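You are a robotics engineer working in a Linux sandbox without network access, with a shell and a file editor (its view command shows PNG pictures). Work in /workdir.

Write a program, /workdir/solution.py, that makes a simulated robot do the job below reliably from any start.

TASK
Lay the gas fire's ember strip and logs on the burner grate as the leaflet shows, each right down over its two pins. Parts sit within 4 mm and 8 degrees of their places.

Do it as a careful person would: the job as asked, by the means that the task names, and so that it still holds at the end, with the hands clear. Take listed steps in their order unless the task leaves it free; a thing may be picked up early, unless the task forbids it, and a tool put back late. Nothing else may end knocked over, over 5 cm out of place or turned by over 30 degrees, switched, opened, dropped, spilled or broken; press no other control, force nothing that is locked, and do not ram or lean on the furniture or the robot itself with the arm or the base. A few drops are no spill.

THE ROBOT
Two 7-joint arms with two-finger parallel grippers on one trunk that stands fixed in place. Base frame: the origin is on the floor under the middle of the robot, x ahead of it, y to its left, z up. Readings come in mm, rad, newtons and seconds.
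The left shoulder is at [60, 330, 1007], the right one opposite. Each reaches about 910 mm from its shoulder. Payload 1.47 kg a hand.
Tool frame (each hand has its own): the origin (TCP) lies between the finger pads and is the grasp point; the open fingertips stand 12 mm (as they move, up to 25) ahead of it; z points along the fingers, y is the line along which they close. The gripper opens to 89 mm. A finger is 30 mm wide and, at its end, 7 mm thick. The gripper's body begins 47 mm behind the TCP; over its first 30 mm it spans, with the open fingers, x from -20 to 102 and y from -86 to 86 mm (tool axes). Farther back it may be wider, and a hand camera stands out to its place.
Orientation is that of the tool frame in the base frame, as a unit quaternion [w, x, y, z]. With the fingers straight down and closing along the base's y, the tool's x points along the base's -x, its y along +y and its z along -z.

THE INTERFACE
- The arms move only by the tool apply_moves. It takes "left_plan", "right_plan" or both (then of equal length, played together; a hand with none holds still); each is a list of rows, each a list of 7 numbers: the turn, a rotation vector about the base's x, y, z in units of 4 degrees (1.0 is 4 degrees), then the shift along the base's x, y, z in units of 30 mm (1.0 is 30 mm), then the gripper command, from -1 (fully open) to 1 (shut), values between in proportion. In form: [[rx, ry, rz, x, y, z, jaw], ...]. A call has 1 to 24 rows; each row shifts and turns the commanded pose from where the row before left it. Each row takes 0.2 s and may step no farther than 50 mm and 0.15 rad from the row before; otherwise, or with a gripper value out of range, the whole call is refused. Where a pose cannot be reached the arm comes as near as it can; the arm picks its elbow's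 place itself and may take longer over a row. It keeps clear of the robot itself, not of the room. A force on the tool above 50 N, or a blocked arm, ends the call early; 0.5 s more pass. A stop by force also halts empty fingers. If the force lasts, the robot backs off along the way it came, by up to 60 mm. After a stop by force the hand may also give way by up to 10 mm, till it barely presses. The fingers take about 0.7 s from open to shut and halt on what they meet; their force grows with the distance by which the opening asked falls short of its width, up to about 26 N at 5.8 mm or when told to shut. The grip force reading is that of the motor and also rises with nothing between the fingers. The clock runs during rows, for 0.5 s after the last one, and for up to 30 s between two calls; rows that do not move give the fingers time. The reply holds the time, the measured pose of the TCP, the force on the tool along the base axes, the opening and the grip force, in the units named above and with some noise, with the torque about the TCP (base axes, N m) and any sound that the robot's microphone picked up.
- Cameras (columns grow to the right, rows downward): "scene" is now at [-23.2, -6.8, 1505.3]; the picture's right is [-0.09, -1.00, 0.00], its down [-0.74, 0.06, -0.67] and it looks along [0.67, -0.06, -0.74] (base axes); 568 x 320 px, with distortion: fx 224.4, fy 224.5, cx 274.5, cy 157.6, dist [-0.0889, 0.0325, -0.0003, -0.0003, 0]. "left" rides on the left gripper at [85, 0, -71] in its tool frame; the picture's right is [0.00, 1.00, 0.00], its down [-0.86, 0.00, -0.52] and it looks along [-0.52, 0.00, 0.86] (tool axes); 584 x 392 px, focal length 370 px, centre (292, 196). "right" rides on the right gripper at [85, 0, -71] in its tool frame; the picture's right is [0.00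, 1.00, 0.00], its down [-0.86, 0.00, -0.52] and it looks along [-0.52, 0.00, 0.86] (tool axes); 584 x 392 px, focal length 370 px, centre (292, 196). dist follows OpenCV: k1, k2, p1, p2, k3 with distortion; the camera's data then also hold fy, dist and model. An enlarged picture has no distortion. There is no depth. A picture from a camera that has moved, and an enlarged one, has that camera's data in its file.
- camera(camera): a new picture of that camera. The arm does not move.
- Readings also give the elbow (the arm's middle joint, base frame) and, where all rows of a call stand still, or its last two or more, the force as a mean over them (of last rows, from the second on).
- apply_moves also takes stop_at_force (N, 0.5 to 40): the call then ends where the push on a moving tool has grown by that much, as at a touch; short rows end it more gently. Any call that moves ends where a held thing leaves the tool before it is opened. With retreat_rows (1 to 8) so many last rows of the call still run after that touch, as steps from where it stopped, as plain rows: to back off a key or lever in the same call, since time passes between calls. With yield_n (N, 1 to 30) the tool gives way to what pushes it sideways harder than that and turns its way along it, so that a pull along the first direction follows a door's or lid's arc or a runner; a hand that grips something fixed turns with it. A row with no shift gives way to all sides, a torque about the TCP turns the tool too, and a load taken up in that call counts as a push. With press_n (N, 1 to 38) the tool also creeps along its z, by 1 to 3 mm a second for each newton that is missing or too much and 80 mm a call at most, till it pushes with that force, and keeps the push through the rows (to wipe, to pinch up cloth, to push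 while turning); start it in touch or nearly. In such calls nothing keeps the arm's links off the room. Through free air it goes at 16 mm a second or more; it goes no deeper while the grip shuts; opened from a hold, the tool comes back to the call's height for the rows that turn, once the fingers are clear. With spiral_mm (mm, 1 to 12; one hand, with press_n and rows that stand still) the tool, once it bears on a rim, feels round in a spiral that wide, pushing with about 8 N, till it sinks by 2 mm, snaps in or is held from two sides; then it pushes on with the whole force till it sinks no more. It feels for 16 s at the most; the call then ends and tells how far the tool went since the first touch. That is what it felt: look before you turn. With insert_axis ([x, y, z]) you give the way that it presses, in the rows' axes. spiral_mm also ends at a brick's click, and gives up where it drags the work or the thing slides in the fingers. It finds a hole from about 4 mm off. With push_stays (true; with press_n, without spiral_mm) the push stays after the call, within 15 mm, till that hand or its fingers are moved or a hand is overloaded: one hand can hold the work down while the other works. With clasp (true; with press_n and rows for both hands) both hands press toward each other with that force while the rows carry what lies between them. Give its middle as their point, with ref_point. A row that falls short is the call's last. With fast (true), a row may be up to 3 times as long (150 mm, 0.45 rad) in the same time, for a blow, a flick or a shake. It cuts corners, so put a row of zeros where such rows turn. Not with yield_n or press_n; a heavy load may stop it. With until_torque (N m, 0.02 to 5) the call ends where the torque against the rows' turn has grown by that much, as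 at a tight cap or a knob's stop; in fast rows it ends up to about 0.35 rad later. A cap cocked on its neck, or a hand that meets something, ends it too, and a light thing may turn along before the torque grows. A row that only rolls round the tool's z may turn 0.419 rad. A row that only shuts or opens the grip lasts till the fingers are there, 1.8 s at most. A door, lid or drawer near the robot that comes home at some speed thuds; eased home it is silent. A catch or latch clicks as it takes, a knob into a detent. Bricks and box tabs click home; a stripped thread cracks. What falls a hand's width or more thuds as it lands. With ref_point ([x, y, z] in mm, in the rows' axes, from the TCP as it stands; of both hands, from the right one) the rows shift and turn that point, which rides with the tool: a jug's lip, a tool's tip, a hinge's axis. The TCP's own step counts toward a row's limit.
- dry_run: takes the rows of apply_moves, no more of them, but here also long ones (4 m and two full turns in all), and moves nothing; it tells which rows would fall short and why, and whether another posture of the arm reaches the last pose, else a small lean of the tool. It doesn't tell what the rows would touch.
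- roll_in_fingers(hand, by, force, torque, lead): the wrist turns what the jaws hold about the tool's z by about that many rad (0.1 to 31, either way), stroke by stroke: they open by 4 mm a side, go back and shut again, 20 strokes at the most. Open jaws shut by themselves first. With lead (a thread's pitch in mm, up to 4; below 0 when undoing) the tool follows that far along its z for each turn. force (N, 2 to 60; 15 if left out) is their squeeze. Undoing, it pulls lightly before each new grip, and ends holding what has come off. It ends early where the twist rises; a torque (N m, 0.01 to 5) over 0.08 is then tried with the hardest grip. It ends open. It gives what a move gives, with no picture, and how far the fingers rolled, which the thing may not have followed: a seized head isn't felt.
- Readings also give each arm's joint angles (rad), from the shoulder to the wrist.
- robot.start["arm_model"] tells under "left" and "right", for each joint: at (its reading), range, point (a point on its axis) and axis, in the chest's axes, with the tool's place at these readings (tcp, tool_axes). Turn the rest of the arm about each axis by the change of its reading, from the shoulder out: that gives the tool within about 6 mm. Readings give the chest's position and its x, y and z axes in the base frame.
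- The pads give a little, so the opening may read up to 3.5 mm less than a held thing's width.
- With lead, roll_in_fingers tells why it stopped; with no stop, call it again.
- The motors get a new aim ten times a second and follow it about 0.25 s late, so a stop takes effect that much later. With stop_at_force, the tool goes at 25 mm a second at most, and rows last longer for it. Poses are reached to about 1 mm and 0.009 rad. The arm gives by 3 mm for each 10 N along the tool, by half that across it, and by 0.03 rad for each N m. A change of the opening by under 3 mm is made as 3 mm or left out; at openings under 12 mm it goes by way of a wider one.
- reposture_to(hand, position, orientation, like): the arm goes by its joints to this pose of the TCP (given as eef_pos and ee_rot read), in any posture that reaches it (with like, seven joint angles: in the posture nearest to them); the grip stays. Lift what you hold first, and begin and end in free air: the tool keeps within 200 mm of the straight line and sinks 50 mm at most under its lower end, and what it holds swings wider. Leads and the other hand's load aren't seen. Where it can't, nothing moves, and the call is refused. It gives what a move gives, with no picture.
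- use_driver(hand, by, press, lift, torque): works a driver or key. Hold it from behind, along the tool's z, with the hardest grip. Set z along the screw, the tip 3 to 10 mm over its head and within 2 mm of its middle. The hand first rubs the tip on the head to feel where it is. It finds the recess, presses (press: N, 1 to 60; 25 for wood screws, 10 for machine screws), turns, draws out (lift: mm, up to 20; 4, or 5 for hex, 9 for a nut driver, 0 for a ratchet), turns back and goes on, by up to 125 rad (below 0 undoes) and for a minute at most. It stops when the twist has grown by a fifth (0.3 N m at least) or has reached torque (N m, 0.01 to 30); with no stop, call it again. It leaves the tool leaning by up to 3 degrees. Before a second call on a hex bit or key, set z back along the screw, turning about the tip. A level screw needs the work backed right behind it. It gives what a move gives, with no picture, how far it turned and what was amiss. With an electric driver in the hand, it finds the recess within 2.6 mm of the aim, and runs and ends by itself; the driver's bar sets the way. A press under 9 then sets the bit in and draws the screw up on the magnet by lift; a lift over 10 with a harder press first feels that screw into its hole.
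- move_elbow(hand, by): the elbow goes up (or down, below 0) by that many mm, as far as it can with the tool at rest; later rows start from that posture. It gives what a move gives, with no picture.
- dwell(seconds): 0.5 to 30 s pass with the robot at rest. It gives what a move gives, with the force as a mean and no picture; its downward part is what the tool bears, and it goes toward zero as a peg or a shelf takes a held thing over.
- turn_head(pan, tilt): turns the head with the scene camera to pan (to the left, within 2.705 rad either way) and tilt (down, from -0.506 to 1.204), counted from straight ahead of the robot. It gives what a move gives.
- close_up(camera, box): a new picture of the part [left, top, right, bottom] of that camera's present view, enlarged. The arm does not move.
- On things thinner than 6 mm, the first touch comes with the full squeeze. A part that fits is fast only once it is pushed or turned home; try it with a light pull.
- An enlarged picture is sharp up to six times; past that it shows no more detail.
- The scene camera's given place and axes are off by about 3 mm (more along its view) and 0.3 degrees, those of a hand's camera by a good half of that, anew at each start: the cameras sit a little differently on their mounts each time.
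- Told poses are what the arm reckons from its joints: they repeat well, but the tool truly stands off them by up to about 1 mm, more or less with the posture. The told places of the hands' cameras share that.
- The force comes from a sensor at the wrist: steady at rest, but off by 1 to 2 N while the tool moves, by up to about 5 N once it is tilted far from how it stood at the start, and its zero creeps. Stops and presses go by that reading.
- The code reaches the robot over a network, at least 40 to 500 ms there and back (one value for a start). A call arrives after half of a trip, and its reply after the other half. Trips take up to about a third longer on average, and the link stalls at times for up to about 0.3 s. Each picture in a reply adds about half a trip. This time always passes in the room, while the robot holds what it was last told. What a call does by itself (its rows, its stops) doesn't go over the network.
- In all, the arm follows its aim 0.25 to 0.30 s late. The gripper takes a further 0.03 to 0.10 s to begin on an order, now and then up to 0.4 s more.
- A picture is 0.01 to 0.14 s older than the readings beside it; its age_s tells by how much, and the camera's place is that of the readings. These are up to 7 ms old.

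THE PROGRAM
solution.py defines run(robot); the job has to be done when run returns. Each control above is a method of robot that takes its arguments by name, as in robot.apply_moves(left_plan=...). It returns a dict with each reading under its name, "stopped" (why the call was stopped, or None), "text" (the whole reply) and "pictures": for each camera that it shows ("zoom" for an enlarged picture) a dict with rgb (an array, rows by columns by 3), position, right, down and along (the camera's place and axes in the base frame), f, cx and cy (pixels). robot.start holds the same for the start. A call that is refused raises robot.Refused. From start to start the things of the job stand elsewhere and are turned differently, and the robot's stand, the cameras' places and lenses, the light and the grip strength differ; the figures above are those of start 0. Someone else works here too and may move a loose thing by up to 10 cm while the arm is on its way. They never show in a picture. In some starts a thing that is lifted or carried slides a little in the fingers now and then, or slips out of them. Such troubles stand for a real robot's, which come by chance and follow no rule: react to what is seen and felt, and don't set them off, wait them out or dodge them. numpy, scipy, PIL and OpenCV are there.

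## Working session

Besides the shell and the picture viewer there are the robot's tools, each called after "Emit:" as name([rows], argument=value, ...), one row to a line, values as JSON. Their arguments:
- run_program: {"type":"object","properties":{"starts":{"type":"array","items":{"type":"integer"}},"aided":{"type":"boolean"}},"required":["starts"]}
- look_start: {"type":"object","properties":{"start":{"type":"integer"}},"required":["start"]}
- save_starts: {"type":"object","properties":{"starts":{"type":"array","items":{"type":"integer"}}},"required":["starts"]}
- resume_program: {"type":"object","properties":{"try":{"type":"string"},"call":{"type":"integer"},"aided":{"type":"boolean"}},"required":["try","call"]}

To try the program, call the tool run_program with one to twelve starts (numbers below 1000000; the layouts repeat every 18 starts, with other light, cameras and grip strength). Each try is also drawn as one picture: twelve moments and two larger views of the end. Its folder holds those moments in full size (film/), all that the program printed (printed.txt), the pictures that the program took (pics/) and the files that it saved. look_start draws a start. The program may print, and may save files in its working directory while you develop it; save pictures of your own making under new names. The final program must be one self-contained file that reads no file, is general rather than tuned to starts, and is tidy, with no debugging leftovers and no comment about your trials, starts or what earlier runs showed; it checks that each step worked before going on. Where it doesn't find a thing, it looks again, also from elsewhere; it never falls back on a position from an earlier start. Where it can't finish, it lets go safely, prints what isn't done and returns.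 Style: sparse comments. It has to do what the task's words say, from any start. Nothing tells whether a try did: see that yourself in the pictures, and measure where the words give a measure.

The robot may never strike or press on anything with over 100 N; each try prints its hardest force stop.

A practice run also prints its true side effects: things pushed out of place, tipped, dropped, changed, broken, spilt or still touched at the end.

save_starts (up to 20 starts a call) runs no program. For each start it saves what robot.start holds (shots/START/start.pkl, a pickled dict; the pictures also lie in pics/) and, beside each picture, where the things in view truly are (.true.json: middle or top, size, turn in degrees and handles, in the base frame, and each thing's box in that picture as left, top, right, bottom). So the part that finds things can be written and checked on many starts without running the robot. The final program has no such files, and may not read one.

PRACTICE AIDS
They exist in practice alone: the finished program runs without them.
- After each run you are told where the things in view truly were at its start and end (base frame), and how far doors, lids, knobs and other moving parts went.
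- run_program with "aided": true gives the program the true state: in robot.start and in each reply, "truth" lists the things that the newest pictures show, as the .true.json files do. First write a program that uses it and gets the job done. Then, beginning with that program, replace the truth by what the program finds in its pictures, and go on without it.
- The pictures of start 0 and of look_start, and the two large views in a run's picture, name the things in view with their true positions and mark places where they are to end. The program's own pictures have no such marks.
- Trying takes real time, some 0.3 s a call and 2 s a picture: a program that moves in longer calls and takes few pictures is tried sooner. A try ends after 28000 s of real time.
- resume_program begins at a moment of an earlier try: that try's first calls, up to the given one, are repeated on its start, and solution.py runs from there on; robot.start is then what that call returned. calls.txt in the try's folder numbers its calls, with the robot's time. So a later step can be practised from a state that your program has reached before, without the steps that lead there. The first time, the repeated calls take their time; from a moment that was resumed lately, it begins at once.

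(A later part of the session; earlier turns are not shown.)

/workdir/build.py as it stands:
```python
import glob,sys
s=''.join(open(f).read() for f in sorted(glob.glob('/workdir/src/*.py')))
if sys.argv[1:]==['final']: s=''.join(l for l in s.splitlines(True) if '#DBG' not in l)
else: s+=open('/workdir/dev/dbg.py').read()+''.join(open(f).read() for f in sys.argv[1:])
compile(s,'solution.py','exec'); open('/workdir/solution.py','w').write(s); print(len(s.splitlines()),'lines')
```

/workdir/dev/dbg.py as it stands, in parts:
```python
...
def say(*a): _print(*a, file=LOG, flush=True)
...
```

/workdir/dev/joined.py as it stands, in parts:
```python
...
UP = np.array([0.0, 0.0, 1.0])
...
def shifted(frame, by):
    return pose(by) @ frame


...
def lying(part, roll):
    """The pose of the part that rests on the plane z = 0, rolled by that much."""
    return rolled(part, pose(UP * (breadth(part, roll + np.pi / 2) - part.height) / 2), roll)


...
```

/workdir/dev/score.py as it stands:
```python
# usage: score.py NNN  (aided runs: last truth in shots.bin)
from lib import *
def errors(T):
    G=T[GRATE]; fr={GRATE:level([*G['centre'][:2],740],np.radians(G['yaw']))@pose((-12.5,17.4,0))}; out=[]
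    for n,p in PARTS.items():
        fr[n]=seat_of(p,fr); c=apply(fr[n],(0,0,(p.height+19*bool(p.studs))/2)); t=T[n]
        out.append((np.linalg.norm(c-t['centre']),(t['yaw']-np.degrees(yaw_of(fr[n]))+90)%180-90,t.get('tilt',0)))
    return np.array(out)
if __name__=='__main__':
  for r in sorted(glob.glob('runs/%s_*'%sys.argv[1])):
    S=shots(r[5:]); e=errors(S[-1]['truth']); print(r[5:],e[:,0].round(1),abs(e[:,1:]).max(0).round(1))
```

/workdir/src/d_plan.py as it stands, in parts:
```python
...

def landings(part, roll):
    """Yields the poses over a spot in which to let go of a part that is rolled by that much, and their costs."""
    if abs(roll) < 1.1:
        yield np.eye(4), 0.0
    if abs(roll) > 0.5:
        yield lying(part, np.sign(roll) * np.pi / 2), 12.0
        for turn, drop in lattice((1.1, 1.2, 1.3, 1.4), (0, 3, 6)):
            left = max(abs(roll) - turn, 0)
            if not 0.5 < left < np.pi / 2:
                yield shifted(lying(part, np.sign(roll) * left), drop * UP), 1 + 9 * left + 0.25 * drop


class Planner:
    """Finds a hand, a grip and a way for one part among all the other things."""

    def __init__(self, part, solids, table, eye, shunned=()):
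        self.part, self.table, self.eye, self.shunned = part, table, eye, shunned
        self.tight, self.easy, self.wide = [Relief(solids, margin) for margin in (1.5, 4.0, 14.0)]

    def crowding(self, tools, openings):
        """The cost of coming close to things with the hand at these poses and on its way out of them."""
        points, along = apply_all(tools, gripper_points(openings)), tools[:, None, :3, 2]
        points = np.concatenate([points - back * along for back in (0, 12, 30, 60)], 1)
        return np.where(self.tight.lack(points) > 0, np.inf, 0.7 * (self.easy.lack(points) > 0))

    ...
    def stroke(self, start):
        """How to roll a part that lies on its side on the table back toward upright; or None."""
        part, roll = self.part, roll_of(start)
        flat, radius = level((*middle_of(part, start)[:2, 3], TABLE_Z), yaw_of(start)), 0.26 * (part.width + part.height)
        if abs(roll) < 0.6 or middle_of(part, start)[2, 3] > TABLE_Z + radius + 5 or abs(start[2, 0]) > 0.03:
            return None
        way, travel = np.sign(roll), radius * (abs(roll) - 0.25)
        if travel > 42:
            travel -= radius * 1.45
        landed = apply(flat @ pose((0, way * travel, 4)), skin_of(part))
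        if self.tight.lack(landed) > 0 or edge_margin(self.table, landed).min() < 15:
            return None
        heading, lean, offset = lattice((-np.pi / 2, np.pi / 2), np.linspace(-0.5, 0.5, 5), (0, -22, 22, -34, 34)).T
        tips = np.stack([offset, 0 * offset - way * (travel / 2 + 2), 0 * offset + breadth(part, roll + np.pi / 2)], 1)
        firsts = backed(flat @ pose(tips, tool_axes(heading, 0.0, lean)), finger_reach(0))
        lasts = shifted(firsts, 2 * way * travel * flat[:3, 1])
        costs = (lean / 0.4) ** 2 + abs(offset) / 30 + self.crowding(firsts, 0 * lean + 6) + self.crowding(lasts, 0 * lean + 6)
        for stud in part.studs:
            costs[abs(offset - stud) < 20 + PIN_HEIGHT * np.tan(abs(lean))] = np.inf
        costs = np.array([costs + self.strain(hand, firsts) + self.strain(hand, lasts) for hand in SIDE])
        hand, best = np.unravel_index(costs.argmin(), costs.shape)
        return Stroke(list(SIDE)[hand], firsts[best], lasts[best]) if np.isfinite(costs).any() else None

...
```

```bash
cd /workdir; for r in runs/017_start*; do echo == $r; grep -E "TOPPLE|stroke|touched|tilts|found|NOT|!!" $r/log.txt | sed -E 's/ t[0-9]+ err.*F /  F /; s/ o [0-9.]+ q4,7 \[[^]]*\]//; s/\(.* hand\): the force on the tool changed by as.*//' | cut -c1-150; done
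```

```text
== runs/017_start1
TOPPLE charred log right
   #60 touched 0.1  F [-0.2, 0.6, 0.6] stopped in row 19 
   #61 stroked  F [0.2, -1.0, 3.5]  
     tilts [77]
  found charred log [ 665.3 -595.8  764. ] roll -98 pitch -0 true(1.2 -1.3 0.0 yaw -0.0 tilt 90)
charred log stroke right
   #87 touched -0.9  F [-0.1, 0.1, 0.2] stopped in row 20 
   #88 stroked  F [-0.3, -0.1, 2.3]  
     tilts [8]
  found charred log [ 626.8 -605.2  764. ] roll 0 pitch 0 true(-0.2 0.2 -0.5 yaw -0.3 tilt 0)
TOPPLE split log right
   #114 touched 0.2  F [-0.7, 0.4, 0.6] stopped in row 19 
   #115 stroked  F [-1.3, -0.3, 2.8]  
     tilts [80]
  found split log [ 643.7 -411.1  763.7] roll 89 pitch 0 true(0.4 0.1 0.5 yaw 0.5 tilt 88)
split log stroke right
   #141 touched 0.1  F [-0.2, 0.3, -0.1] stopped in row 19 
   #142 stroked  F [0.1, 0.0, 0.0]  
     tilts [3]
  found split log [ 639.7 -372.4  764. ] roll 0 pitch 0 true(0.3 0.4 0.5 yaw 0.4 tilt 0)
TOPPLE long oak log left
   #168 touched -5.1  F [-0.4, 0.2, 1.2] stopped in row 20 
   #169 stroked  F [-0.2, -0.3, 0.3]  
     tilts [44]
  found long oak log [747.4 155.9 764.5] roll -35 pitch -0 true(1.7 -3.0 0.0 yaw 0.1 tilt 44)
long oak log stroke left
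   #195 touched 1.7  F [-0.4, 0.0, 0.7] stopped in row 19 
   #196 stroked  F [-0.4, -1.2, 3.2]  
     tilts [22]
  found long oak log [748.  133.4 764. ] roll 0 pitch 0 true(1.0 -0.5 -0.5 yaw 0.0 tilt 0)
TOPPLE thin branch None
TOPPLE birch log right
   #222 touched -3.7  F [-0.4, 0.5, 0.7] stopped in row 20 
   #223 stroked  F [2.8, 1.2, 6.0]  
     tilts [53]
  found birch log [ 674.1 -484.8  758. ] roll 0 pitch 0 true(-0.1 -0.1 -0.5 yaw 0.3 tilt 0)
TOPPLE ember strip left
   #251 touched -6.5  F [-0.3, 0.0, 2.3]  
  found ember strip [745.2 244.  751. ] roll 0 pitch 0 true(0.8 0.1 0.0 yaw 0.1 tilt 0)
TOPPLE grey log left
   #278 touched -3.8  F [0.0, 0.3, 0.5] stopped in row 20 
   #279 stroked  F [0.5, -1.4, 4.7]  
     tilts [75]
  found grey log [595.3 381.7 758.3] roll -84 pitch -0 true(-0.4 -3.5 2.5 yaw -0.3 tilt 70)
grey log stroke left
   #306 touched 1.0  F [0.1, 0.0, 0.5] stopped in row 19 
   #307 stroked  F [-0.8, 0.7, 2.2]  
     tilts []
  found grey log [575.2 370.7 758. ] roll 0 pitch 0 true(0.2 0.9 -0.5 yaw 0.4 tilt 0)
!! laid 0 calls 331 real 548
== runs/017_start10
TOPPLE split log right
   #60 touched 0.3  F [0.0, -0.4, 0.5] stopped in row 19 
   #61 stroked  F [-0.7, 0.3, 3.1]  
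     tilts [83, 1]
  found split log [ 646.8 -350.5  764.3] roll 83 pitch -0 true(0.3 0.5 0.1 yaw -0.5 tilt 83)
split log stroke right
   #87 touched 1.1  F [-0.2, -0.3, 1.0] stopped in row 18 
   #88 stroked  F [0.0, -0.5, 0.3]  
     tilts []
  found split log [ 647.2 -314.8  764. ] roll 0 pitch 0 true(-0.2 -0.2 -0.5 yaw -0.5 tilt 0)
TOPPLE grey log left
   #114 touched -3.6  F [-0.4, -0.1, 1.1] stopped in row 20 
   #115 stroked  F [1.4, 0.4, 2.7]  
     tilts [70]
  found grey log [668.5 352.2 758. ] roll 67 pitch -0 true(-0.5 0.7 1.5 yaw 0.2 tilt 70)
grey log stroke left
   #143 touched -0.2  F [0.1, -0.2, 0.7] stopped in row 19 
   #144 stroked  F [-0.7, 0.5, 2.8]  
     tilts [23]
  found grey log [658.5 374.5 758. ] roll 0 pitch 0 true(0.3 -0.6 -0.5 yaw 0.2 tilt 0)
TOPPLE charred log right
   #171 touched 1.5  F [0.3, -0.2, 0.6] stopped in row 19 
   #172 stroked  F [-0.4, 0.6, 2.8]  
     tilts [81]
  found charred log [ 692.2 -600.   764. ] roll 87 pitch -0 true(2.6 -0.5 -0.2 yaw 0.4 tilt 90)
charred log stroke right
   #198 touched 1.2  F [0.3, -0.1, 0.7] stopped in row 19 
   #199 stroked  F [1.6, -1.4, 4.0]  
     tilts [19]
  found charred log [ 732.4 -600.4  764. ] roll 0 pitch 0 true(0.6 -0.5 -0.5 yaw 0.1 tilt 0)
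TOPPLE long oak log left
   #225 touched -4.4  F [0.3, -0.1, 1.0] stopped in row 20 
   #226 stroked  F [0.4, -0.1, 0.4]  
     tilts [44]
  found long oak log [742.1 176.6 764.8] roll 34 pitch 0 true(-0.1 2.1 0.1 yaw -0.5 tilt 44)
long oak log stroke None
TOPPLE thin branch None
TOPPLE ember strip left
   #252 touched -6.0  F [0.1, -0.3, 0.9] stopped in row 20 
   #253 stroked  F [-0.7, -0.2, 6.0]  
     tilts [44]
  found ember strip [698.4 301.3 751. ] roll 0 pitch 0 true(0.6 -0.3 0.0 yaw -0.2 tilt 0)
TOPPLE birch log right
   #281 touched -3.3  F [0.0, 0.0, 0.6] stopped in row 20 
   #282 stroked  F [0.6, 0.1, 0.0]  
     tilts [44]
  found birch log [ 668.1 -421.8  758. ] roll 0 pitch 0 true(-0.0 -0.2 -0.5 yaw 0.2 tilt 0)
!! laid 0 calls 307 real 611
== runs/017_start4
TOPPLE long oak log left
   #60 touched -5.4  F [-0.1, 0.0, 0.8] stopped in row 20 
   #61 stroked  F [-0.1, 0.0, 0.1]  
     tilts [44]
  found long oak log [703.8 127.  764.7] roll 35 pitch 0 true(-0.0 2.9 -0.2 yaw -0.1 tilt 44)
long oak log stroke left
   #87 touched 1.1  F [-0.4, 0.0, 1.1] stopped in row 18 
   #88 stroked  F [-1.4, 1.1, 3.2]  
     tilts [13]
  found long oak log [701.7 149.6 764. ] roll 0 pitch 0 true(-0.6 0.5 -0.5 yaw 0.0 tilt 0)
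TOPPLE charred log right
   #114 touched -0.3  F [0.0, 0.1, 0.5] stopped in row 19 
   #115 stroked  F [-0.5, 1.5, 3.2]  
     tilts [99]
  found charred log [ 586.  -593.7  764.1] roll 89 pitch -0 true(-0.1 -0.2 -0.8 yaw 0.3 tilt 90)
charred log stroke right
   #141 touched -0.3  F [-0.8, 0.5, 1.8] stopped in row 19 
   #142 stroked  F [-0.1, 0.2, 0.6]  
     tilts [8]
  found charred log [ 613.7 -564.3  764. ] roll 0 pitch 0 true(-0.0 0.4 -0.5 yaw -0.0 tilt 0)
TOPPLE split log right
   #168 touched -7.8  F [0.0, 0.1, -0.1]  
  found split log [ 762.3 -356.1  764. ] roll 0 pitch 0 true(0.7 0.0 -0.5 yaw 0.4 tilt 0)
TOPPLE birch log right
   #193 touched -4.1  F [0.2, 0.2, 0.8] stopped in row 20 
   #194 stroked  F [2.1, -1.1, 5.0]  
     tilts [68]
  found birch log [ 668.1 -483.6  758. ] roll 65 pitch 0 true(0.5 0.6 1.1 yaw 0.0 tilt 70)
birch log stroke right
   #222 touched -0.8  F [-0.3, 0.0, 0.4] stopped in row 19 
   #223 stroked  F [0.3, 0.8, 2.7]  
     tilts [23]
  found birch log [ 669.7 -459.5  758. ] roll 0 pitch 0 true(0.3 0.5 -0.5 yaw -0.1 tilt 0)
TOPPLE ember strip left
   #251 touched -6.1  F [-0.7, 0.1, 1.9] stopped in row 20 
   #252 stroked  F [0.0, 0.0, 0.1] stopped in row 5 (left hand): the force on the tool passed its limit a ['stops so far: 1, the hardest at 50 N']
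     tilts []
  found ember strip [690.7 216.4 751. ] roll 0 pitch 0 true(-0.7 0.6 0.0 yaw -0.2 tilt 0)
TOPPLE grey log left
   #280 touched -3.4  F [0.1, -0.2, 0.8] stopped in row 20 
   #281 stroked  F [0.1, -0.8, 4.3]  ['stops so far: 1, the hardest at 50 N']
     tilts [80]
  found grey log [759.5 323.  758. ] roll 93 pitch 0 true(0.2 2.5 -0.6 yaw 0.6 tilt 90)
grey log stroke left
   #308 touched 0.6  F [-0.2, 0.0, 0.7] stopped in row 19 
   #309 stroked  F [0.0, -0.1, 0.1]  ['stops so far: 1, the hardest at 50 N']
     tilts []
  found grey log [729.2 333.6 758. ] roll 0 pitch 0 true(0.4 0.3 -0.5 yaw 0.2 tilt 0)
TOPPLE thin branch right
   #336 touched -1.8  F [-0.1, -0.6, 0.7] stopped in row 20 
   #337 stroked  F [1.3, -1.6, 4.9]  ['stops so far: 1, the hardest at 50 N']
     tilts [70]
  found thin branch [ 862.8 -553.   753. ] roll -66 pitch 0 true(0.2 -1.8 0.9 yaw 0.3 tilt 70)
thin branch stroke right
   #365 touched 0.6  F [0.1, -0.9, 0.1] stopped in row 19 
   #366 stroked  F [-0.1, -1.1, 3.5]  ['stops so far: 1, the hardest at 50 N']
     tilts [22]
  found thin branch [ 858.4 -571.1  753. ] roll 0 pitch 0 true(0.6 0.3 0.0 yaw 0.3 tilt 0)
!! laid 0 calls 391 real 666
== runs/017_start7
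TOPPLE long oak log None
TOPPLE grey log left
   #60 touched -3.0  F [-0.1, 0.1, 0.5] stopped in row 20 
   #61 stroked  F [0.4, 0.3, 4.3]  
     tilts [80]
  found grey log [721.6 340.6 758. ] roll 95 pitch 0 true(0.9 2.7 -1.2 yaw 0.7 tilt 90)
grey log stroke left
   #88 touched 1.0  F [-0.2, 0.3, 1.3] stopped in row 19 
   #89 stroked  F [0.0, 0.1, 0.0]  
     tilts [7]
  found grey log [691.  349.8 758. ] roll 0 pitch 0 true(1.2 0.4 -0.5 yaw 0.3 tilt 0)
TOPPLE ember strip left
   #116 touched -5.4  F [-0.6, 0.1, 1.0] stopped in row 20 
   #117 stroked  F [0.9, -1.0, 3.3]  
     tilts []
  found ember strip [711.2 254.6 751. ] roll 0 pitch 0 true(-0.1 1.4 0.0 yaw -0.1 tilt 0)
TOPPLE split log right
   #145 touched 0.3  F [0.0, 0.2, 0.1] stopped in row 19 
   #146 stroked  F [-0.5, -0.2, 2.3]  
     tilts [92]
  found split log [ 668.2 -332.9  764. ] roll -94 pitch -0 true(-0.3 -0.8 1.4 yaw 0.3 tilt 90)
split log stroke right
   #172 touched -0.2  F [0.1, 0.4, 0.5] stopped in row 19 
   #173 stroked  F [-0.6, -0.7, 3.0]  
     tilts [17]
  found split log [ 668.1 -372.   764. ] roll 0 pitch 0 true(-0.1 0.0 -0.5 yaw 0.4 tilt 0)
TOPPLE charred log right
   #199 touched -0.0  F [0.0, 0.4, 0.8] stopped in row 19 
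   #200 stroked  F [0.2, 1.0, 3.4]  
     tilts [81]
  found charred log [ 608.4 -559.3  764. ] roll -89 pitch 0 true(-0.4 0.2 -0.4 yaw 0.1 tilt 90)
charred log stroke right
   #226 touched -0.0  F [0.1, 0.3, 0.5] stopped in row 19 
   #227 stroked  F [0.9, -0.4, 3.1]  
     tilts [18]
  found charred log [ 630.3 -593.6  764. ] roll 0 pitch 0 true(0.0 0.7 -0.5 yaw 0.3 tilt 0)
TOPPLE birch log right
   #253 touched -4.0  F [0.0, 0.2, 0.4] stopped in row 20 
   #254 stroked  F [2.4, -0.1, 4.3]  
     tilts [69]
  found birch log [ 676. -482.  758.] roll 66 pitch 0 true(1.3 0.6 1.4 yaw -0.3 tilt 70)
birch log stroke right
   #282 touched -0.6  F [0.0, 0.3, 0.9] stopped in row 19 
   #283 stroked  F [-1.3, 0.6, 3.7]  
     tilts [24]
  found birch log [ 670.9 -459.1  758. ] roll 0 pitch 0 true(0.1 0.1 -0.5 yaw -0.2 tilt 0)
TOPPLE thin branch None
!! laid 0 calls 308 real 502
```

```bash
cd /workdir; python3 - <<'E'
import re
p='src/d_plan.py'; s=open(p).read()
a=s.index('def landings('); b=s.index('class Planner:')
s=s[:a]+'''def landings(part, roll):
    """The poses on a flat side in which to put down a part that is rolled by that much, and their costs."""
    sides = np.copysign([0, np.pi / 2, np.pi], roll)
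    return [(lying(part, side), 5 * abs(side)) for side in sides[:2 if part.studs else 3] if abs(side - roll) < 1.25]


'''+s[b:]
s=s.replace("if abs(roll) < 0.6 or middle_of","if abs(roll) < 0.45 or middle_of")
s=s.replace("radius * (abs(roll) - 0.25)","radius * max(abs(roll) - 0.25, 0.45)")
s=s.replace("""        costs = (lean / 0.4) ** 2 + abs(offset) / 30 + self.crowding(firsts, 0 * lean + 6) + self.crowding(lasts, 0 * lean + 6)
""","""        costs = (lean / 0.4) ** 2 + abs(offset) / 30
        costs += sum(self.crowding(shifted(tools, -8 * UP), 0 * lean + 6) for tools in (firsts, (firsts + lasts) / 2, lasts))
""")
open(p,'w').write(s)
E
cat > dev/e8.py <<'E'

_rng = np.random.default_rng(int(time.time() * 1e3) % 100000)
def MISS():
    a, r = _rng.uniform(0, 6.3), _rng.uniform(1.5, 3.5)
    m = np.array([r * np.cos(a), r * np.sin(a), 0, 0, 0, _rng.uniform(-.01, .01)])
    say("   MISS %.1f %.1f %.2f" % (m[0], m[1], np.degrees(m[5])))
    return m
E
python3 build.py dev/e8.py
```

```text
1667 lines
```

Emit:
run_program(starts=[36,41,42,48,49,50], aided=true)

```text
start 36: the program ran to its end; ended at 651 s after 435 calls; force stops 0; side effects: none; picture: runs/018_start36/film.png
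truly, at the start (base frame, mm): burner grate middle [725.0, -122.0, 778.0], turned -85.0 degrees; ember strip middle [648.0, 235.0, 751.0], turned 5.0 degrees; long oak log middle [743.0, 144.0, 773.0], turned 7.0 degrees; charred log middle [628.0, -609.0, 773.0], turned 127.0 degrees; split log middle [629.0, -382.0, 773.0], turned -1.0 degrees; birch log middle [628.0, -465.0, 767.0], turned 7.0 degrees; grey log middle [623.0, 367.0, 767.0], turned 162.0 degrees; thin branch middle [807.0, -533.0, 753.0], turned -61.0 degrees
truly, at the end (base frame, mm): burner grate middle [725.0, -121.0, 778.0], turned -85.0 degrees; ember strip middle [658.0, -115.0, 801.0], turned -85.0 degrees; long oak log middle [804.0, -102.0, 823.0], turned 95.0 degrees; charred log middle [697.0, 1.0, 823.0], turned 95.0 degrees; split log middle [716.0, -186.0, 823.0], turned 96.0 degrees; birch log middle [749.0, -25.0, 865.0], turned -27.0 degrees; grey log middle [763.0, -169.0, 865.0], turned -159.0 degrees; thin branch middle [756.0, -97.0, 887.0], turned -85.0 degrees
Setback: the ember strip is not in the fingers as it should be.
Setback: the left hand didn't arrive: out of reach.
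All seven parts are down over their pins.
laid 7 calls 435 real 926

start 41: the program ran to its end; ended at 493 s after 356 calls; force stops 0; side effects: none; picture: runs/018_start41/film.png
truly, at the start (base frame, mm): burner grate middle [727.0, -169.0, 778.0], turned -97.0 degrees; ember strip middle [707.0, 183.0, 751.0], turned -4.0 degrees; long oak log middle [738.0, 93.0, 773.0], turned -4.0 degrees; charred log middle [597.0, -663.0, 773.0], turned 116.0 degrees; split log middle [652.0, -423.0, 773.0], turned -3.0 degrees; birch log middle [620.0, -499.0, 767.0], turned -170.0 degrees; grey log middle [637.0, 271.0, 767.0], turned 159.0 degrees; thin branch middle [812.0, -568.0, 753.0], turned 90.0 degrees
truly, at the end (base frame, mm): burner grate middle [727.0, -169.0, 778.0], turned -97.0 degrees; ember strip middle [663.0, -150.0, 801.0], turned -97.0 degrees; long oak log middle [809.0, -168.0, 823.0], turned 83.0 degrees; charred log middle [729.0, -43.0, 823.0], turned 83.0 degrees; split log middle [704.0, -231.0, 823.0], turned 83.0 degrees; birch log middle [772.0, -80.0, 865.0], turned 139.0 degrees; grey log middle [754.0, -224.0, 866.0], turned -172.0 degrees; thin branch middle [763.0, -152.0, 887.0], turned -97.0 degrees
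All seven parts are down over their pins.
laid 7 calls 356 real 722

start 42: the program ran to its end; ended at 648 s after 402 calls; force stops 0; side effects: none; picture: runs/018_start42/film.png
truly, at the start (base frame, mm): burner grate middle [666.0, -144.0, 778.0], turned -89.0 degrees; ember strip middle [752.0, 208.0, 751.0], turned -8.0 degrees; long oak log middle [691.0, 99.0, 773.0], turned 1.0 degrees; charred log middle [574.0, -675.0, 773.0], turned 2.0 degrees; split log middle [686.0, -401.0, 773.0], turned 3.0 degrees; birch log middle [677.0, -506.0, 767.0], turned -15.0 degrees; grey log middle [646.0, 346.0, 767.0], turned -56.0 degrees; thin branch middle [889.0, -366.0, 753.0], turned 120.0 degrees
truly, at the end (base frame, mm): burner grate middle [666.0, -144.0, 778.0], turned -89.0 degrees; ember strip middle [600.0, -134.0, 801.0], turned -89.0 degrees; long oak log middle [746.0, -130.0, 823.0], turned 92.0 degrees; charred log middle [648.0, -20.0, 823.0], turned 92.0 degrees; split log middle [652.0, -207.0, 823.0], turned -88.0 degrees; birch log middle [695.0, -50.0, 865.0], turned -32.0 degrees; grey log middle [699.0, -193.0, 865.0], turned 16.0 degrees; thin branch middle [697.0, -121.0, 887.0], turned 92.0 degrees
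All seven parts are down over their pins.
laid 7 calls 402 real 966

start 48: the program ran to its end; ended at 590 s after 346 calls; force stops 0; side effects: none; picture: runs/018_start48/film.png
truly, at the start (base frame, mm): burner grate middle [708.0, -103.0, 778.0], turned -84.0 degrees; ember strip middle [668.0, 255.0, 751.0], turned 6.0 degrees; long oak log middle [710.0, 145.0, 773.0], turned 0.0 degrees; charred log middle [633.0, -613.0, 773.0], turned -18.0 degrees; split log middle [735.0, -348.0, 773.0], turned 1.0 degrees; birch log middle [618.0, -453.0, 767.0], turned 174.0 degrees; grey log middle [648.0, 421.0, 767.0], turned 125.0 degrees; thin branch middle [854.0, -489.0, 753.0], turned 176.0 degrees
truly, at the end (base frame, mm): burner grate middle [708.0, -103.0, 778.0], turned -84.0 degrees; ember strip middle [641.0, -99.0, 801.0], turned 95.0 degrees; long oak log middle [786.0, -82.0, 823.0], turned 96.0 degrees; charred log middle [680.0, 20.0, 823.0], turned 96.0 degrees; split log middle [699.0, -168.0, 823.0], turned -84.0 degrees; birch log middle [731.0, -7.0, 865.0], turned 153.0 degrees; grey log middle [745.0, -151.0, 865.0], turned -158.0 degrees; thin branch middle [739.0, -79.0, 887.0], turned -84.0 degrees
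All seven parts are down over their pins.
laid 7 calls 346 real 833

start 49: the program ran to its end; ended at 496 s after 361 calls; force stops 0; side effects: none; picture: runs/018_start49/film.png
truly, at the start (base frame, mm): burner grate middle [737.0, -179.0, 778.0], turned -175.0 degrees; ember strip middle [694.0, 134.0, 751.0], turned 10.0 degrees; long oak log middle [726.0, 44.0, 773.0], turned -2.0 degrees; charred log middle [690.0, -659.0, 773.0], turned 175.0 degrees; split log middle [655.0, -456.0, 773.0], turned 175.0 degrees; birch log middle [632.0, -545.0, 767.0], turned 6.0 degrees; grey log middle [600.0, 215.0, 767.0], turned 6.0 degrees; thin branch middle [838.0, -560.0, 753.0], turned 102.0 degrees
truly, at the end (base frame, mm): burner grate middle [737.0, -179.0, 778.0], turned -175.0 degrees; ember strip middle [743.0, -113.0, 801.0], turned 6.0 degrees; long oak log middle [756.0, -257.0, 823.0], turned 5.0 degrees; charred log middle [860.0, -150.0, 823.0], turned -175.0 degrees; split log middle [672.0, -170.0, 823.0], turned -175.0 degrees; birch log middle [833.0, -202.0, 865.0], turned 62.0 degrees; grey log middle [688.0, -216.0, 865.0], turned -70.0 degrees; thin branch middle [761.0, -208.0, 887.0], turned -174.0 degrees
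All seven parts are down over their pins.
laid 7 calls 361 real 729

start 50: the program ran to its end; ended at 424 s after 380 calls; force stops 0; side effects: none; picture: runs/018_start50/film.png
truly, at the start (base frame, mm): burner grate middle [742.0, -118.0, 778.0], turned -6.0 degrees; ember strip middle [715.0, 241.0, 751.0], turned 4.0 degrees; long oak log middle [752.0, 129.0, 773.0], turned 12.0 degrees; charred log middle [593.0, -599.0, 773.0], turned -47.0 degrees; split log middle [626.0, -330.0, 773.0], turned -14.0 degrees; birch log middle [610.0, -425.0, 767.0], turned -5.0 degrees; grey log middle [750.0, 385.0, 767.0], turned 85.0 degrees; thin branch middle [903.0, -485.0, 753.0], turned -174.0 degrees
truly, at the end (base frame, mm): burner grate middle [742.0, -118.0, 778.0], turned -6.0 degrees; ember strip middle [723.0, -182.0, 801.0], turned -7.0 degrees; long oak log middle [737.0, -37.0, 823.0], turned -6.0 degrees; charred log middle [617.0, -120.0, 823.0], turned -7.0 degrees; split log middle [801.0, -141.0, 823.0], turned -6.0 degrees; birch log middle [652.0, -76.0, 865.0], turned 51.0 degrees; grey log middle [793.0, -91.0, 865.0], turned 98.0 degrees; thin branch middle [722.0, -84.0, 887.0], turned 174.0 degrees
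All seven parts are down over their pins.
laid 7 calls 380 real 713
```

```bash
cd /workdir; python3 dev/score.py 018; for r in runs/018_start*; do echo == $r; grep -E "cost|MISS|rise|wrench|SEATED|found|NOT|!!|stroke" $r/log.txt | sed -E 's/ to \[.*//; s/true\(.*//; s/ +/ /g' | tr '\n' ' ' | sed -E 's/(SEATED [0-9.]+)/\1\n/g' | cut -c1-330; done
```

```text
018_start36 [1.1 0.8 1.7 2.3 1.6 0.7 0.7] [1.4 0. ]
018_start41 [1.5 1.7 1.9 2.  1.6 1.2 1.1] [0.9 0. ]
018_start42 [1.4 0.7 0.6 1.  0.9 2.1 1.4] [1. 0.]
018_start48 [1.8 1.1 1.4 0.6 1.9 0.9 1.4] [1.4 0. ]
018_start49 [0.8 1.5 1.7 2.9 2.1 1.5 1.8] [1. 0.]
018_start50 [0.4 1.3 2.1 1.1 2.2 0.6 1.8] [1. 0.]
== runs/018_start36
ember strip left cost 3.5 f+1 o+25 p-10 r-0 d7 !! Setback: the ember strip is not in the fingers as it should be.  found ember strip [728.5 241.1 751. ] roll 0 pitch 0  ember strip left cost 3.6 f+1 o-25 p+10 r+0 d7  MISS -1.7 2.6 0.41  rise [16.5 23.2]  wrench [-0.3 0.7 1.8] [-1.5 -0.4 -0. ] shift [-0.2 0.4 0. ] -0.00  rise [18
  long oak log right cost 9.4 f+1 o-12 p+40 r-16 d5  MISS -0.5 -1.7 -0.39  rise [14.7 12.2]  wrench [-0.3 -0.2 -0.2] [0.4 0.3 0.9] shift [-0.2 -0.1 -0. ] 0.13  rise [ 0.1 -0.9]  SEATED 0.9
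  split log right cost 3.0 f+1 o-0 p-10 r-0 d7  MISS -1.8 -1.1 0.00  rise [15.6 15.5]  wrench [-0.8 0.5 1.7] [-0.7 -0.1 -0.5] shift [-0.5 0.3 0. ] -0.07  rise [7.9 7.5]  wrench [-0.7 1.4 -0.4] [-0.1 -0.6 0. ] shift [-0.4 0.8 -0. ] 0.00  rise [-0. -0.3]  SEATED 0.9
  charred log right cost 3.4 f+1 o+12 p-10 r-0 d7  MISS 0.4 -3.3 -0.45  rise [19.6 20.2]  wrench [0.5 0.3 1.1] [-0.8 0.6 0.2] shift [0.3 0.2 0. ] 0.02  rise [20.4 19.9]  wrench [0.4 0.1 1.3] [-0.3 0.2 0.3] shift [0.2 0.1 0. ] 0.04  rise [20. 20.]  wrench [0.4 0.2 1. ] [-0.5 0.4 0.3] shift [0.2 0.1 0. ] 0.04  rise [-0.2 0.1]  SEA
  grey log left cost 3.7 f+1 o+0 p-0 r-0 d13 grey log right cost 2.1 f+1 o+0 p+10 r+0 d10  MISS 2.5 -1.5 0.47  rise [ 0. -0.]  SEATED 1.4
  birch log right cost 3.0 f+1 o-12 p+20 r+0 d8  MISS -3.0 -0.5 0.56  rise [-0.1 0.1]  SEATED 1.2
  thin branch right cost 7.2 f-1 o-38 p-0 r+12 d8  MISS -1.7 -0.6 -0.51  rise [0. 0.3]  SEATED 0.6
  !! All seven parts are down over their pins. !! laid 7 calls 435 real 926 
== runs/018_start41
ember strip left cost 5.1 f+1 o-12 p+30 r+0 d3  MISS 1.7 -0.5 0.08  rise [4.8 4.8]  wrench [ 0.9 0.8 -0.1] [-0.1 0.2 -0.9] shift [ 0.5 0.5 -0. ] -0.13  rise [-0.1 0.2]  SEATED 0.9
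  long oak log right cost 6.1 f+1 o-12 p+30 r-6 d7  MISS -2.3 -2.6 -0.47  rise [17.8 19.6]  wrench [-0.7 -0.6 1.1] [ 1.3 -0.2 -1.2] shift [-0.4 -0.4 0. ] -0.17  rise [16.2 15. ]  wrench [-1.3 1.8 1.1] [-0.7 0.3 1.5] shift [-0.8 1.1 0. ] 0.21  rise [ 0.5 -0.6]  SEATED 1.4
  split log right cost 2.9 f+1 o-0 p-10 r-0 d7  MISS -1.6 -2.1 0.06  rise [16.3 16.4]  wrench [-1. 1.1 0.2] [-0. -0.4 0.2] shift [-0.6 0.7 0. ] 0.03  rise [10. 10.1]  wrench [-1.4 0.3 0.3] [-0.2 -0.2 -0.9] shift [-0.8 0.2 0. ] -0.12  rise [ 0. -0.2]  SEATED 1.2
  charred log right cost 3.6 f+1 o+12 p-10 r-0 d7  MISS -0.5 2.0 -0.26  rise [ 0.1 -0.2]  SEATED 1.3
  grey log left cost 3.3 f+1 o+0 p-0 r-0 d13 grey log right cost 1.8 f+1 o-12 p-0 r-0 d13  MISS -1.2 -2.7 0.40  rise [15.6 15.6]  wrench [0.3 2.1 0.4] [ 0.4 0.1 -0.9] shift [0.2 1.3 0. ] -0.14  rise [0.6 0.4]  SEATED 1.2
  birch log right cost 3.6 f+1 o+0 p+30 r+0 d7  MISS -1.7 0.4 0.08  rise [2. 0.6]  SEATED 1.1
  thin branch right cost 7.8 f+1 o-55 p+10 r+12 d5 thin branch right cost 4.7 f+1 o+0 p+20 r+0 d5  MISS 1.7 -0.8 0.46  rise [ 0.8 -0.1]  SEATED 1.2
  !! All seven parts are down over their pins. !! laid 7 calls 356 real 722 
== runs/018_start42
ember strip left cost 2.9 f+1 o+25 p+10 r+0 d7  MISS 2.4 -0.8 -0.43  rise [16.7 16.4]  wrench [-0.2 0.7 0.1] [ 0.5 -0.3 -0. ] shift [-0.1 0.4 0. ] -0.01  rise [3.1 3.8]  wrench [ 1.2 0.3 -0.5] [ 0.6 -0.1 0.8] shift [ 0.7 0.2 -0. ] 0.12  rise [-0.7 -0.5]  SEATED 1.3
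  long oak log right cost 2.9 f+1 o-0 p+20 r+0 d13  MISS -2.7 -1.3 0.55  rise [17.8 18. ]  wrench [-0.2 0.8 0.1] [0.4 0.1 0.3] shift [-0.1 0.5 0. ] 0.04  rise [14.7 17.2]  wrench [-1.1 2. -0.9] [ 1.2 0. -1.5] shift [-0.7 1.2 -0. ] -0.22  rise [0.9 0.5]  SEATED 1.5
  split log right cost 3.1 f+1 o-0 p-10 r-0 d7  MISS -1.1 1.3 0.33  rise [16.5 16.2]  wrench [-0.6 -0.6 0.4] [ 0. 0.5 -0.3] shift [-0.4 -0.4 0. ] -0.05  rise [16.4 16.2]  wrench [ 0.4 -0.1 0. ] [0. 0.8 0.1] shift [ 0.2 -0.1 0. ] 0.02  rise [15.9 15.7]  wrench [-1. -0.1 0.2] [-0.8 0.5 -0.8] shift [-0.6 -0.1 0. ] -0.12  rise [14.4
  charred log right cost 3.3 f+1 o-0 p-10 r-0 d7  MISS 0.2 -2.1 -0.27  rise [ 0.3 -0.6]  SEATED 0.9
  grey log left cost 4.1 f+1 o+0 p-0 r-0 d13 grey log right cost 2.0 f+1 o+0 p+10 r+0 d10  MISS 1.7 -0.0 0.12  rise [0.7 0.8]  SEATED 1.6
  birch log right cost 2.3 f+1 o-12 p-0 r-0 d13  MISS 2.5 -1.8 0.41  rise [0.7 0.2]  SEATED 1.6
  thin branch right cost 8.3 f+1 o-55 p+20 r+12 d2 thin branch right cost 2.8 f+1 o+0 p-0 r-0 d10  MISS 1.4 -2.9 0.34  rise [18.4 15.9]  wrench [-0.5 0.1 -0.1] [-0.1 -0.8 0.1] shift [-0.3 0.1 -0. ] 0.01  rise [18. 18.1]  wrench [-0.6 0.4 0.2] [-0.3 -0.9 -0. ] shift [-0.4 0.2 0. ] -0.00  rise [17.1 1.3]  wrench [ 1. 0.2 -0.1] [0.
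  !! All seven parts are down over their pins. !! laid 7 calls 402 real 966 
== runs/018_start48
ember strip left cost 3.3 f+1 o+38 p-0 r-0 d8  MISS -2.9 1.0 -0.40  rise [15.7 15.6]  wrench [ 0. 1.1 -0.1] [ 0.1 -0.2 0.2] shift [ 0. 0.7 -0. ] 0.02  rise [15.6 15.4]  wrench [-0.3 2.7 0.5] [-0.2 -0.8 0.3] shift [-0.2 1.3 0. ] 0.05  rise [ 0.2 -0.3]  SEATED 1.7
  long oak log right cost 7.7 f+1 o-12 p+40 r-12 d3  MISS 2.8 1.9 -0.11  rise [15.8 15.7]  wrench [ 1.4 -1.5 0.8] [0.3 0. 1.7] shift [ 0.8 -0.9 0. ] 0.24  rise [2.7 2.5]  SEATED 1.6
  split log right cost 3.3 f+1 o+12 p+10 r+0 d7  MISS 2.8 2.0 -0.10  rise [16.5 16.7]  wrench [ 0.1 0.4 -0.1] [0.3 0. 0. ] shift [ 0.1 0.2 -0. ] 0.00  rise [15.9 16.1]  wrench [ 0.1 0.6 -0.1] [-0. 0.2 -0.1] shift [ 0.1 0.4 -0. ] -0.01  rise [15.4 15.6]  wrench [-1.7 0.2 0.4] [-0.1 -0.1 -1.4] shift [-1. 0.1 0. ] -0.19  rise [-0.6
  charred log right cost 3.3 f+1 o+0 p+10 r+0 d7  MISS -3.3 0.8 0.39  rise [13.6 14.1]  wrench [ 1.2 2.7 -1.1] [ 0.1 0.2 -0.6] shift [ 0.7 1.3 -0. ] -0.09  rise [5.2 4.9]  wrench [ 0.1 1.7 -0.6] [0.1 0.5 0. ] shift [ 0.1 1. -0. ] 0.00  rise [ 0.2 -0.3]  SEATED 1.1
  grey log left cost 4.3 f+1 o+0 p-0 r-0 d13 grey log right cost 2.1 f+1 o-12 p+10 r+0 d10  MISS 2.3 -2.2 0.23  rise [0.3 0.7]  SEATED 1.0
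  birch log right cost 2.7 f+1 o+0 p+20 r+0 d10  MISS 1.2 1.6 -0.44  rise [0.4 0.4]  SEATED 1.8
  thin branch right cost 5.4 f+1 o+0 p+30 r+0 d5  MISS -1.1 -2.8 -0.23  rise [13.3 13. ]  wrench [-0.8 0.6 0.3] [0.1 0.1 0.6] shift [-0.5 0.4 0. ] 0.09  rise [-0.3 -0. ]  SEATED 1.3
  !! All seven parts are down over their pins. !! laid 7 calls 346 real 833 
== runs/018_start49
ember strip right cost 3.9 f+1 o-38 p+10 r+0 d7  MISS 0.6 2.8 0.39  rise [16.1 15.5]  wrench [-0.4 -0.4 0.3] [ 0. -0.5 -0.6] shift [-0.2 -0.2 0. ] -0.08  rise [16. 15.]  wrench [-0.3 -0.6 0.1] [-0.5 -0.2 -0.2] shift [-0.2 -0.4 0. ] -0.02  rise [15. 15.2]  wrench [ 0.1 -0.2 0. ] [ 0.1 0.1 -0.3] shift [ 0.1 -0.1 0. ] -0.04  rise [
  long oak log right cost 2.4 f+1 o-0 p+20 r+0 d13  MISS -2.0 0.8 -0.20  rise [9.3 9.1]  wrench [ 2.7 0. -1.3] [0.2 1.9 0.3] shift [ 1.3 0. -0. ] 0.05  rise [0. 0.1]  SEATED 1.1
  split log right cost 2.9 f+1 o-0 p-10 r-0 d7  MISS 1.2 -1.4 -0.43  rise [-0. 0.2]  SEATED 1.3
  charred log right cost 3.8 f+1 o+0 p+30 r+0 d5  MISS -0.5 3.2 0.18  rise [8.1 8.3]  wrench [-0.1 -2.4 0.1] [ 0.6 0.4 -0.5] shift [-0.1 -1.3 0. ] -0.07  rise [ 0.2 -0.1]  SEATED 1.4
  grey log right cost 2.8 f+1 o+0 p+20 r+0 d10  MISS 0.4 -2.2 0.29  rise [-0.2 0.7]  SEATED 1.8
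  birch log right cost 4.1 f+1 o-0 p+40 r+0 d5  MISS 0.1 -1.6 -0.38  rise [ 0.1 -0.4]  SEATED 1.2
  thin branch right cost 6.5 f+1 o-75 p+10 r+12 d5 thin branch right cost 2.9 f+1 o+12 p+10 r+0 d8  MISS -2.3 1.3 0.36  rise [-0.2 1.4]  SEATED 0.9
  !! All seven parts are down over their pins. !! laid 7 calls 361 real 729 
== runs/018_start50
ember strip left cost 4.7 f+1 o-75 p+20 r+0 d3  MISS 2.7 -0.8 -0.00  rise [15.8 18.9]  wrench [-1.3 0.5 0. ] [-0.4 0. -0.3] shift [-0.8 0.3 0. ] -0.04  rise [14.9 12.9]  wrench [ 0. 0.2 -0.2] [-0.4 0. -0.2] shift [ 0. 0.1 -0. ] -0.02  rise [14.5 17. ]  wrench [-0.5 0.3 -0.4] [-0.3 -0.3 -0.2] shift [-0.3 0.2 -0. ] -0.03  rise [15
  long oak log left cost 2.3 f+1 o-0 p+20 r+0 d13  MISS -1.6 -3.0 -0.21  rise [12.2 14.7]  wrench [ 2.2 0.6 -1.3] [ 0.2 -0.9 0.7] shift [ 1.3 0.4 -0. ] 0.10  rise [0.3 1.5]  SEATED 1.9
  split log right cost 3.4 f+1 o+12 p+20 r+0 d5  MISS -0.5 -2.3 -0.20  rise [-0.3 0.3]  SEATED 1.6
  charred log right cost 2.7 f+1 o-0 p-10 r-0 d7  MISS 1.5 0.2 -0.28  rise [16.9 16.5]  wrench [-0.4 0.8 -0.1] [-0. -0.1 0.3] shift [-0.2 0.5 -0. ] 0.05  rise [16.2 15.5]  wrench [-0.4 0. 0. ] [ 0.2 -0.2 -0. ] shift [-0.2 0. 0. ] -0.00  rise [1.1 1.4]  SEATED 1.3
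  grey log left cost 7.7 f-1 o+0 p+0 r-0 d13 grey log right cost 5.7 f+1 o+0 p-0 r-16 d10  MISS 3.1 -1.0 -0.12  rise [18.1 18.7]  wrench [ 0. -0.1 0.9] [0.2 0.3 0. ] shift [ 0. -0.1 0. ] 0.00  rise [18.6 18.5]  wrench [ 0. -0.2 1.2] [ 0.3 -0.2 -0.2] shift [ 0. -0.1 0. ] -0.03  rise [18.6 18.5]  wrench [0.1 0.6 1. ] [-0.3 0.1 -0.
  birch log right cost 1.9 f+1 o+0 p-0 r-0 d13  MISS -1.5 -0.4 0.37  rise [-0.1 0.3]  SEATED 1.5
  thin branch right cost 5.3 f+1 o+0 p+40 r+0 d0  MISS 1.8 1.1 0.33  rise [-0.6 0.3]  SEATED 1.1
  !! All seven parts are down over their pins. !! laid 7 calls 380 real 713 
```

```bash
cd /workdir; grep -B6 -A5 "Setback" runs/018_start36/log.txt | cut -c1-200
```

```text
     grate 0.73 0.73 (-0.1 0.2 0.0|0.0 0.0 -0.0)
ember strip left cost 3.5 f+1 o+25 p-10 r-0 d7 to [ 658.8 -115.3  790. ] 95
   #59 lookout t98 err [-0.5  0.7  0. ] [ 0.2 -0.1  0. ] F [0.7, 0.3, -0.3] o 48.8 q4,7 [1.049, 0.222]  
   #63 down t105 err [ 1.1 -0.9  0.8] [ 0.2 -0.1  0.1] F [0.5, 0.1, -0.3] o 48.8 q4,7 [1.248, 0.209]  
   #64 shut 28.0 t106 err [ 1.3 -0.   1.1] [-0.3 -0.1  0. ] F [0.3, 0.2, -0.1] o 27.6 q4,7 [1.25, 0.204]  
     like 0.18 lost
!! Setback: the ember strip is not in the fingers as it should be.
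   #66 setback t106 err [ 1.3 -0.   1.1] [-0.3 -0.1  0. ] F [0.3, 0.2, -0.1] o 27.6 q4,7 [1.25, 0.204]  
     grate 0.73 0.72 (-0.1 0.2 0.0|0.0 0.0 -0.0)
     outline 0.52 holes 5.13
     sightings 8 odds 0.80 -0.02
  found ember strip [728.5 241.1 751. ] roll 0 pitch 0 true(-0.5 -0.1 0.0 yaw -0.4 tilt 0)
--
     rise [ 1.  22.4]
     wrench [ 0.6 -0.5  1.9] [ 0.6 -0.2 -0.2] shift [ 0.4 -0.3  0. ] -0.02
   #122 lowered t191 err [0. 0. 0.] [0. 0. 0.] F [1.3, 0.6, 0.8] o 27.1 q4,7 [0.51, -0.853] stopped in row 6 (left hand): the force on the tool changed by as much 
     like 0.60 (1.6 0.7 6.6|-0.3 -11.5 0.2) | -1:(0.3 -0.3) +1:(-1.1 0.5) true(-0.2 1.9 -2.2 yaw 1.5 tilt 7)
     rise [ 1.8 22.9]
     like 0.65 (1.6 0.4 6.5|-1.3 -11.0 0.4) | -1:(0.2 -0.6) +1:(-0.9 0.8) true(0.4 2.0 -1.7 yaw 1.4 tilt 7)
!! Setback: the left hand didn't arrive: out of reach.
   #129 setback t198 err [0. 0. 0.] [0. 0. 0.] F [0.7, 0.8, -0.6] o 27.1 q4,7 [0.396, -0.85]  
     like 0.84 (-0.0 -0.1 2.8|1.5 -7.9 0.1) | -1:(-0.1 -0.2) true(1.3 2.7 1.3 yaw 2.3 tilt 10)
   #135 set down t213 err [0. 0. 0.] [0. 0. 0.] F [0.2, 0.9, 0.0] o 27.1 q4,7 [1.435, 0.079] stopped in row 12 (left hand): the force on the tool changed by as muc 
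     grate 0.74 0.75 (-0.3 -0.1 0.0|0.0 0.0 -0.0)
     outline 0.52 holes 5.13
```

```bash
cd /workdir; python3 build.py; du -sh runs; df -h /workdir | tail -1
```

```text
1660 lines
4.4G	runs
/dev/vda        252G  5.8G   76G   8% /
```

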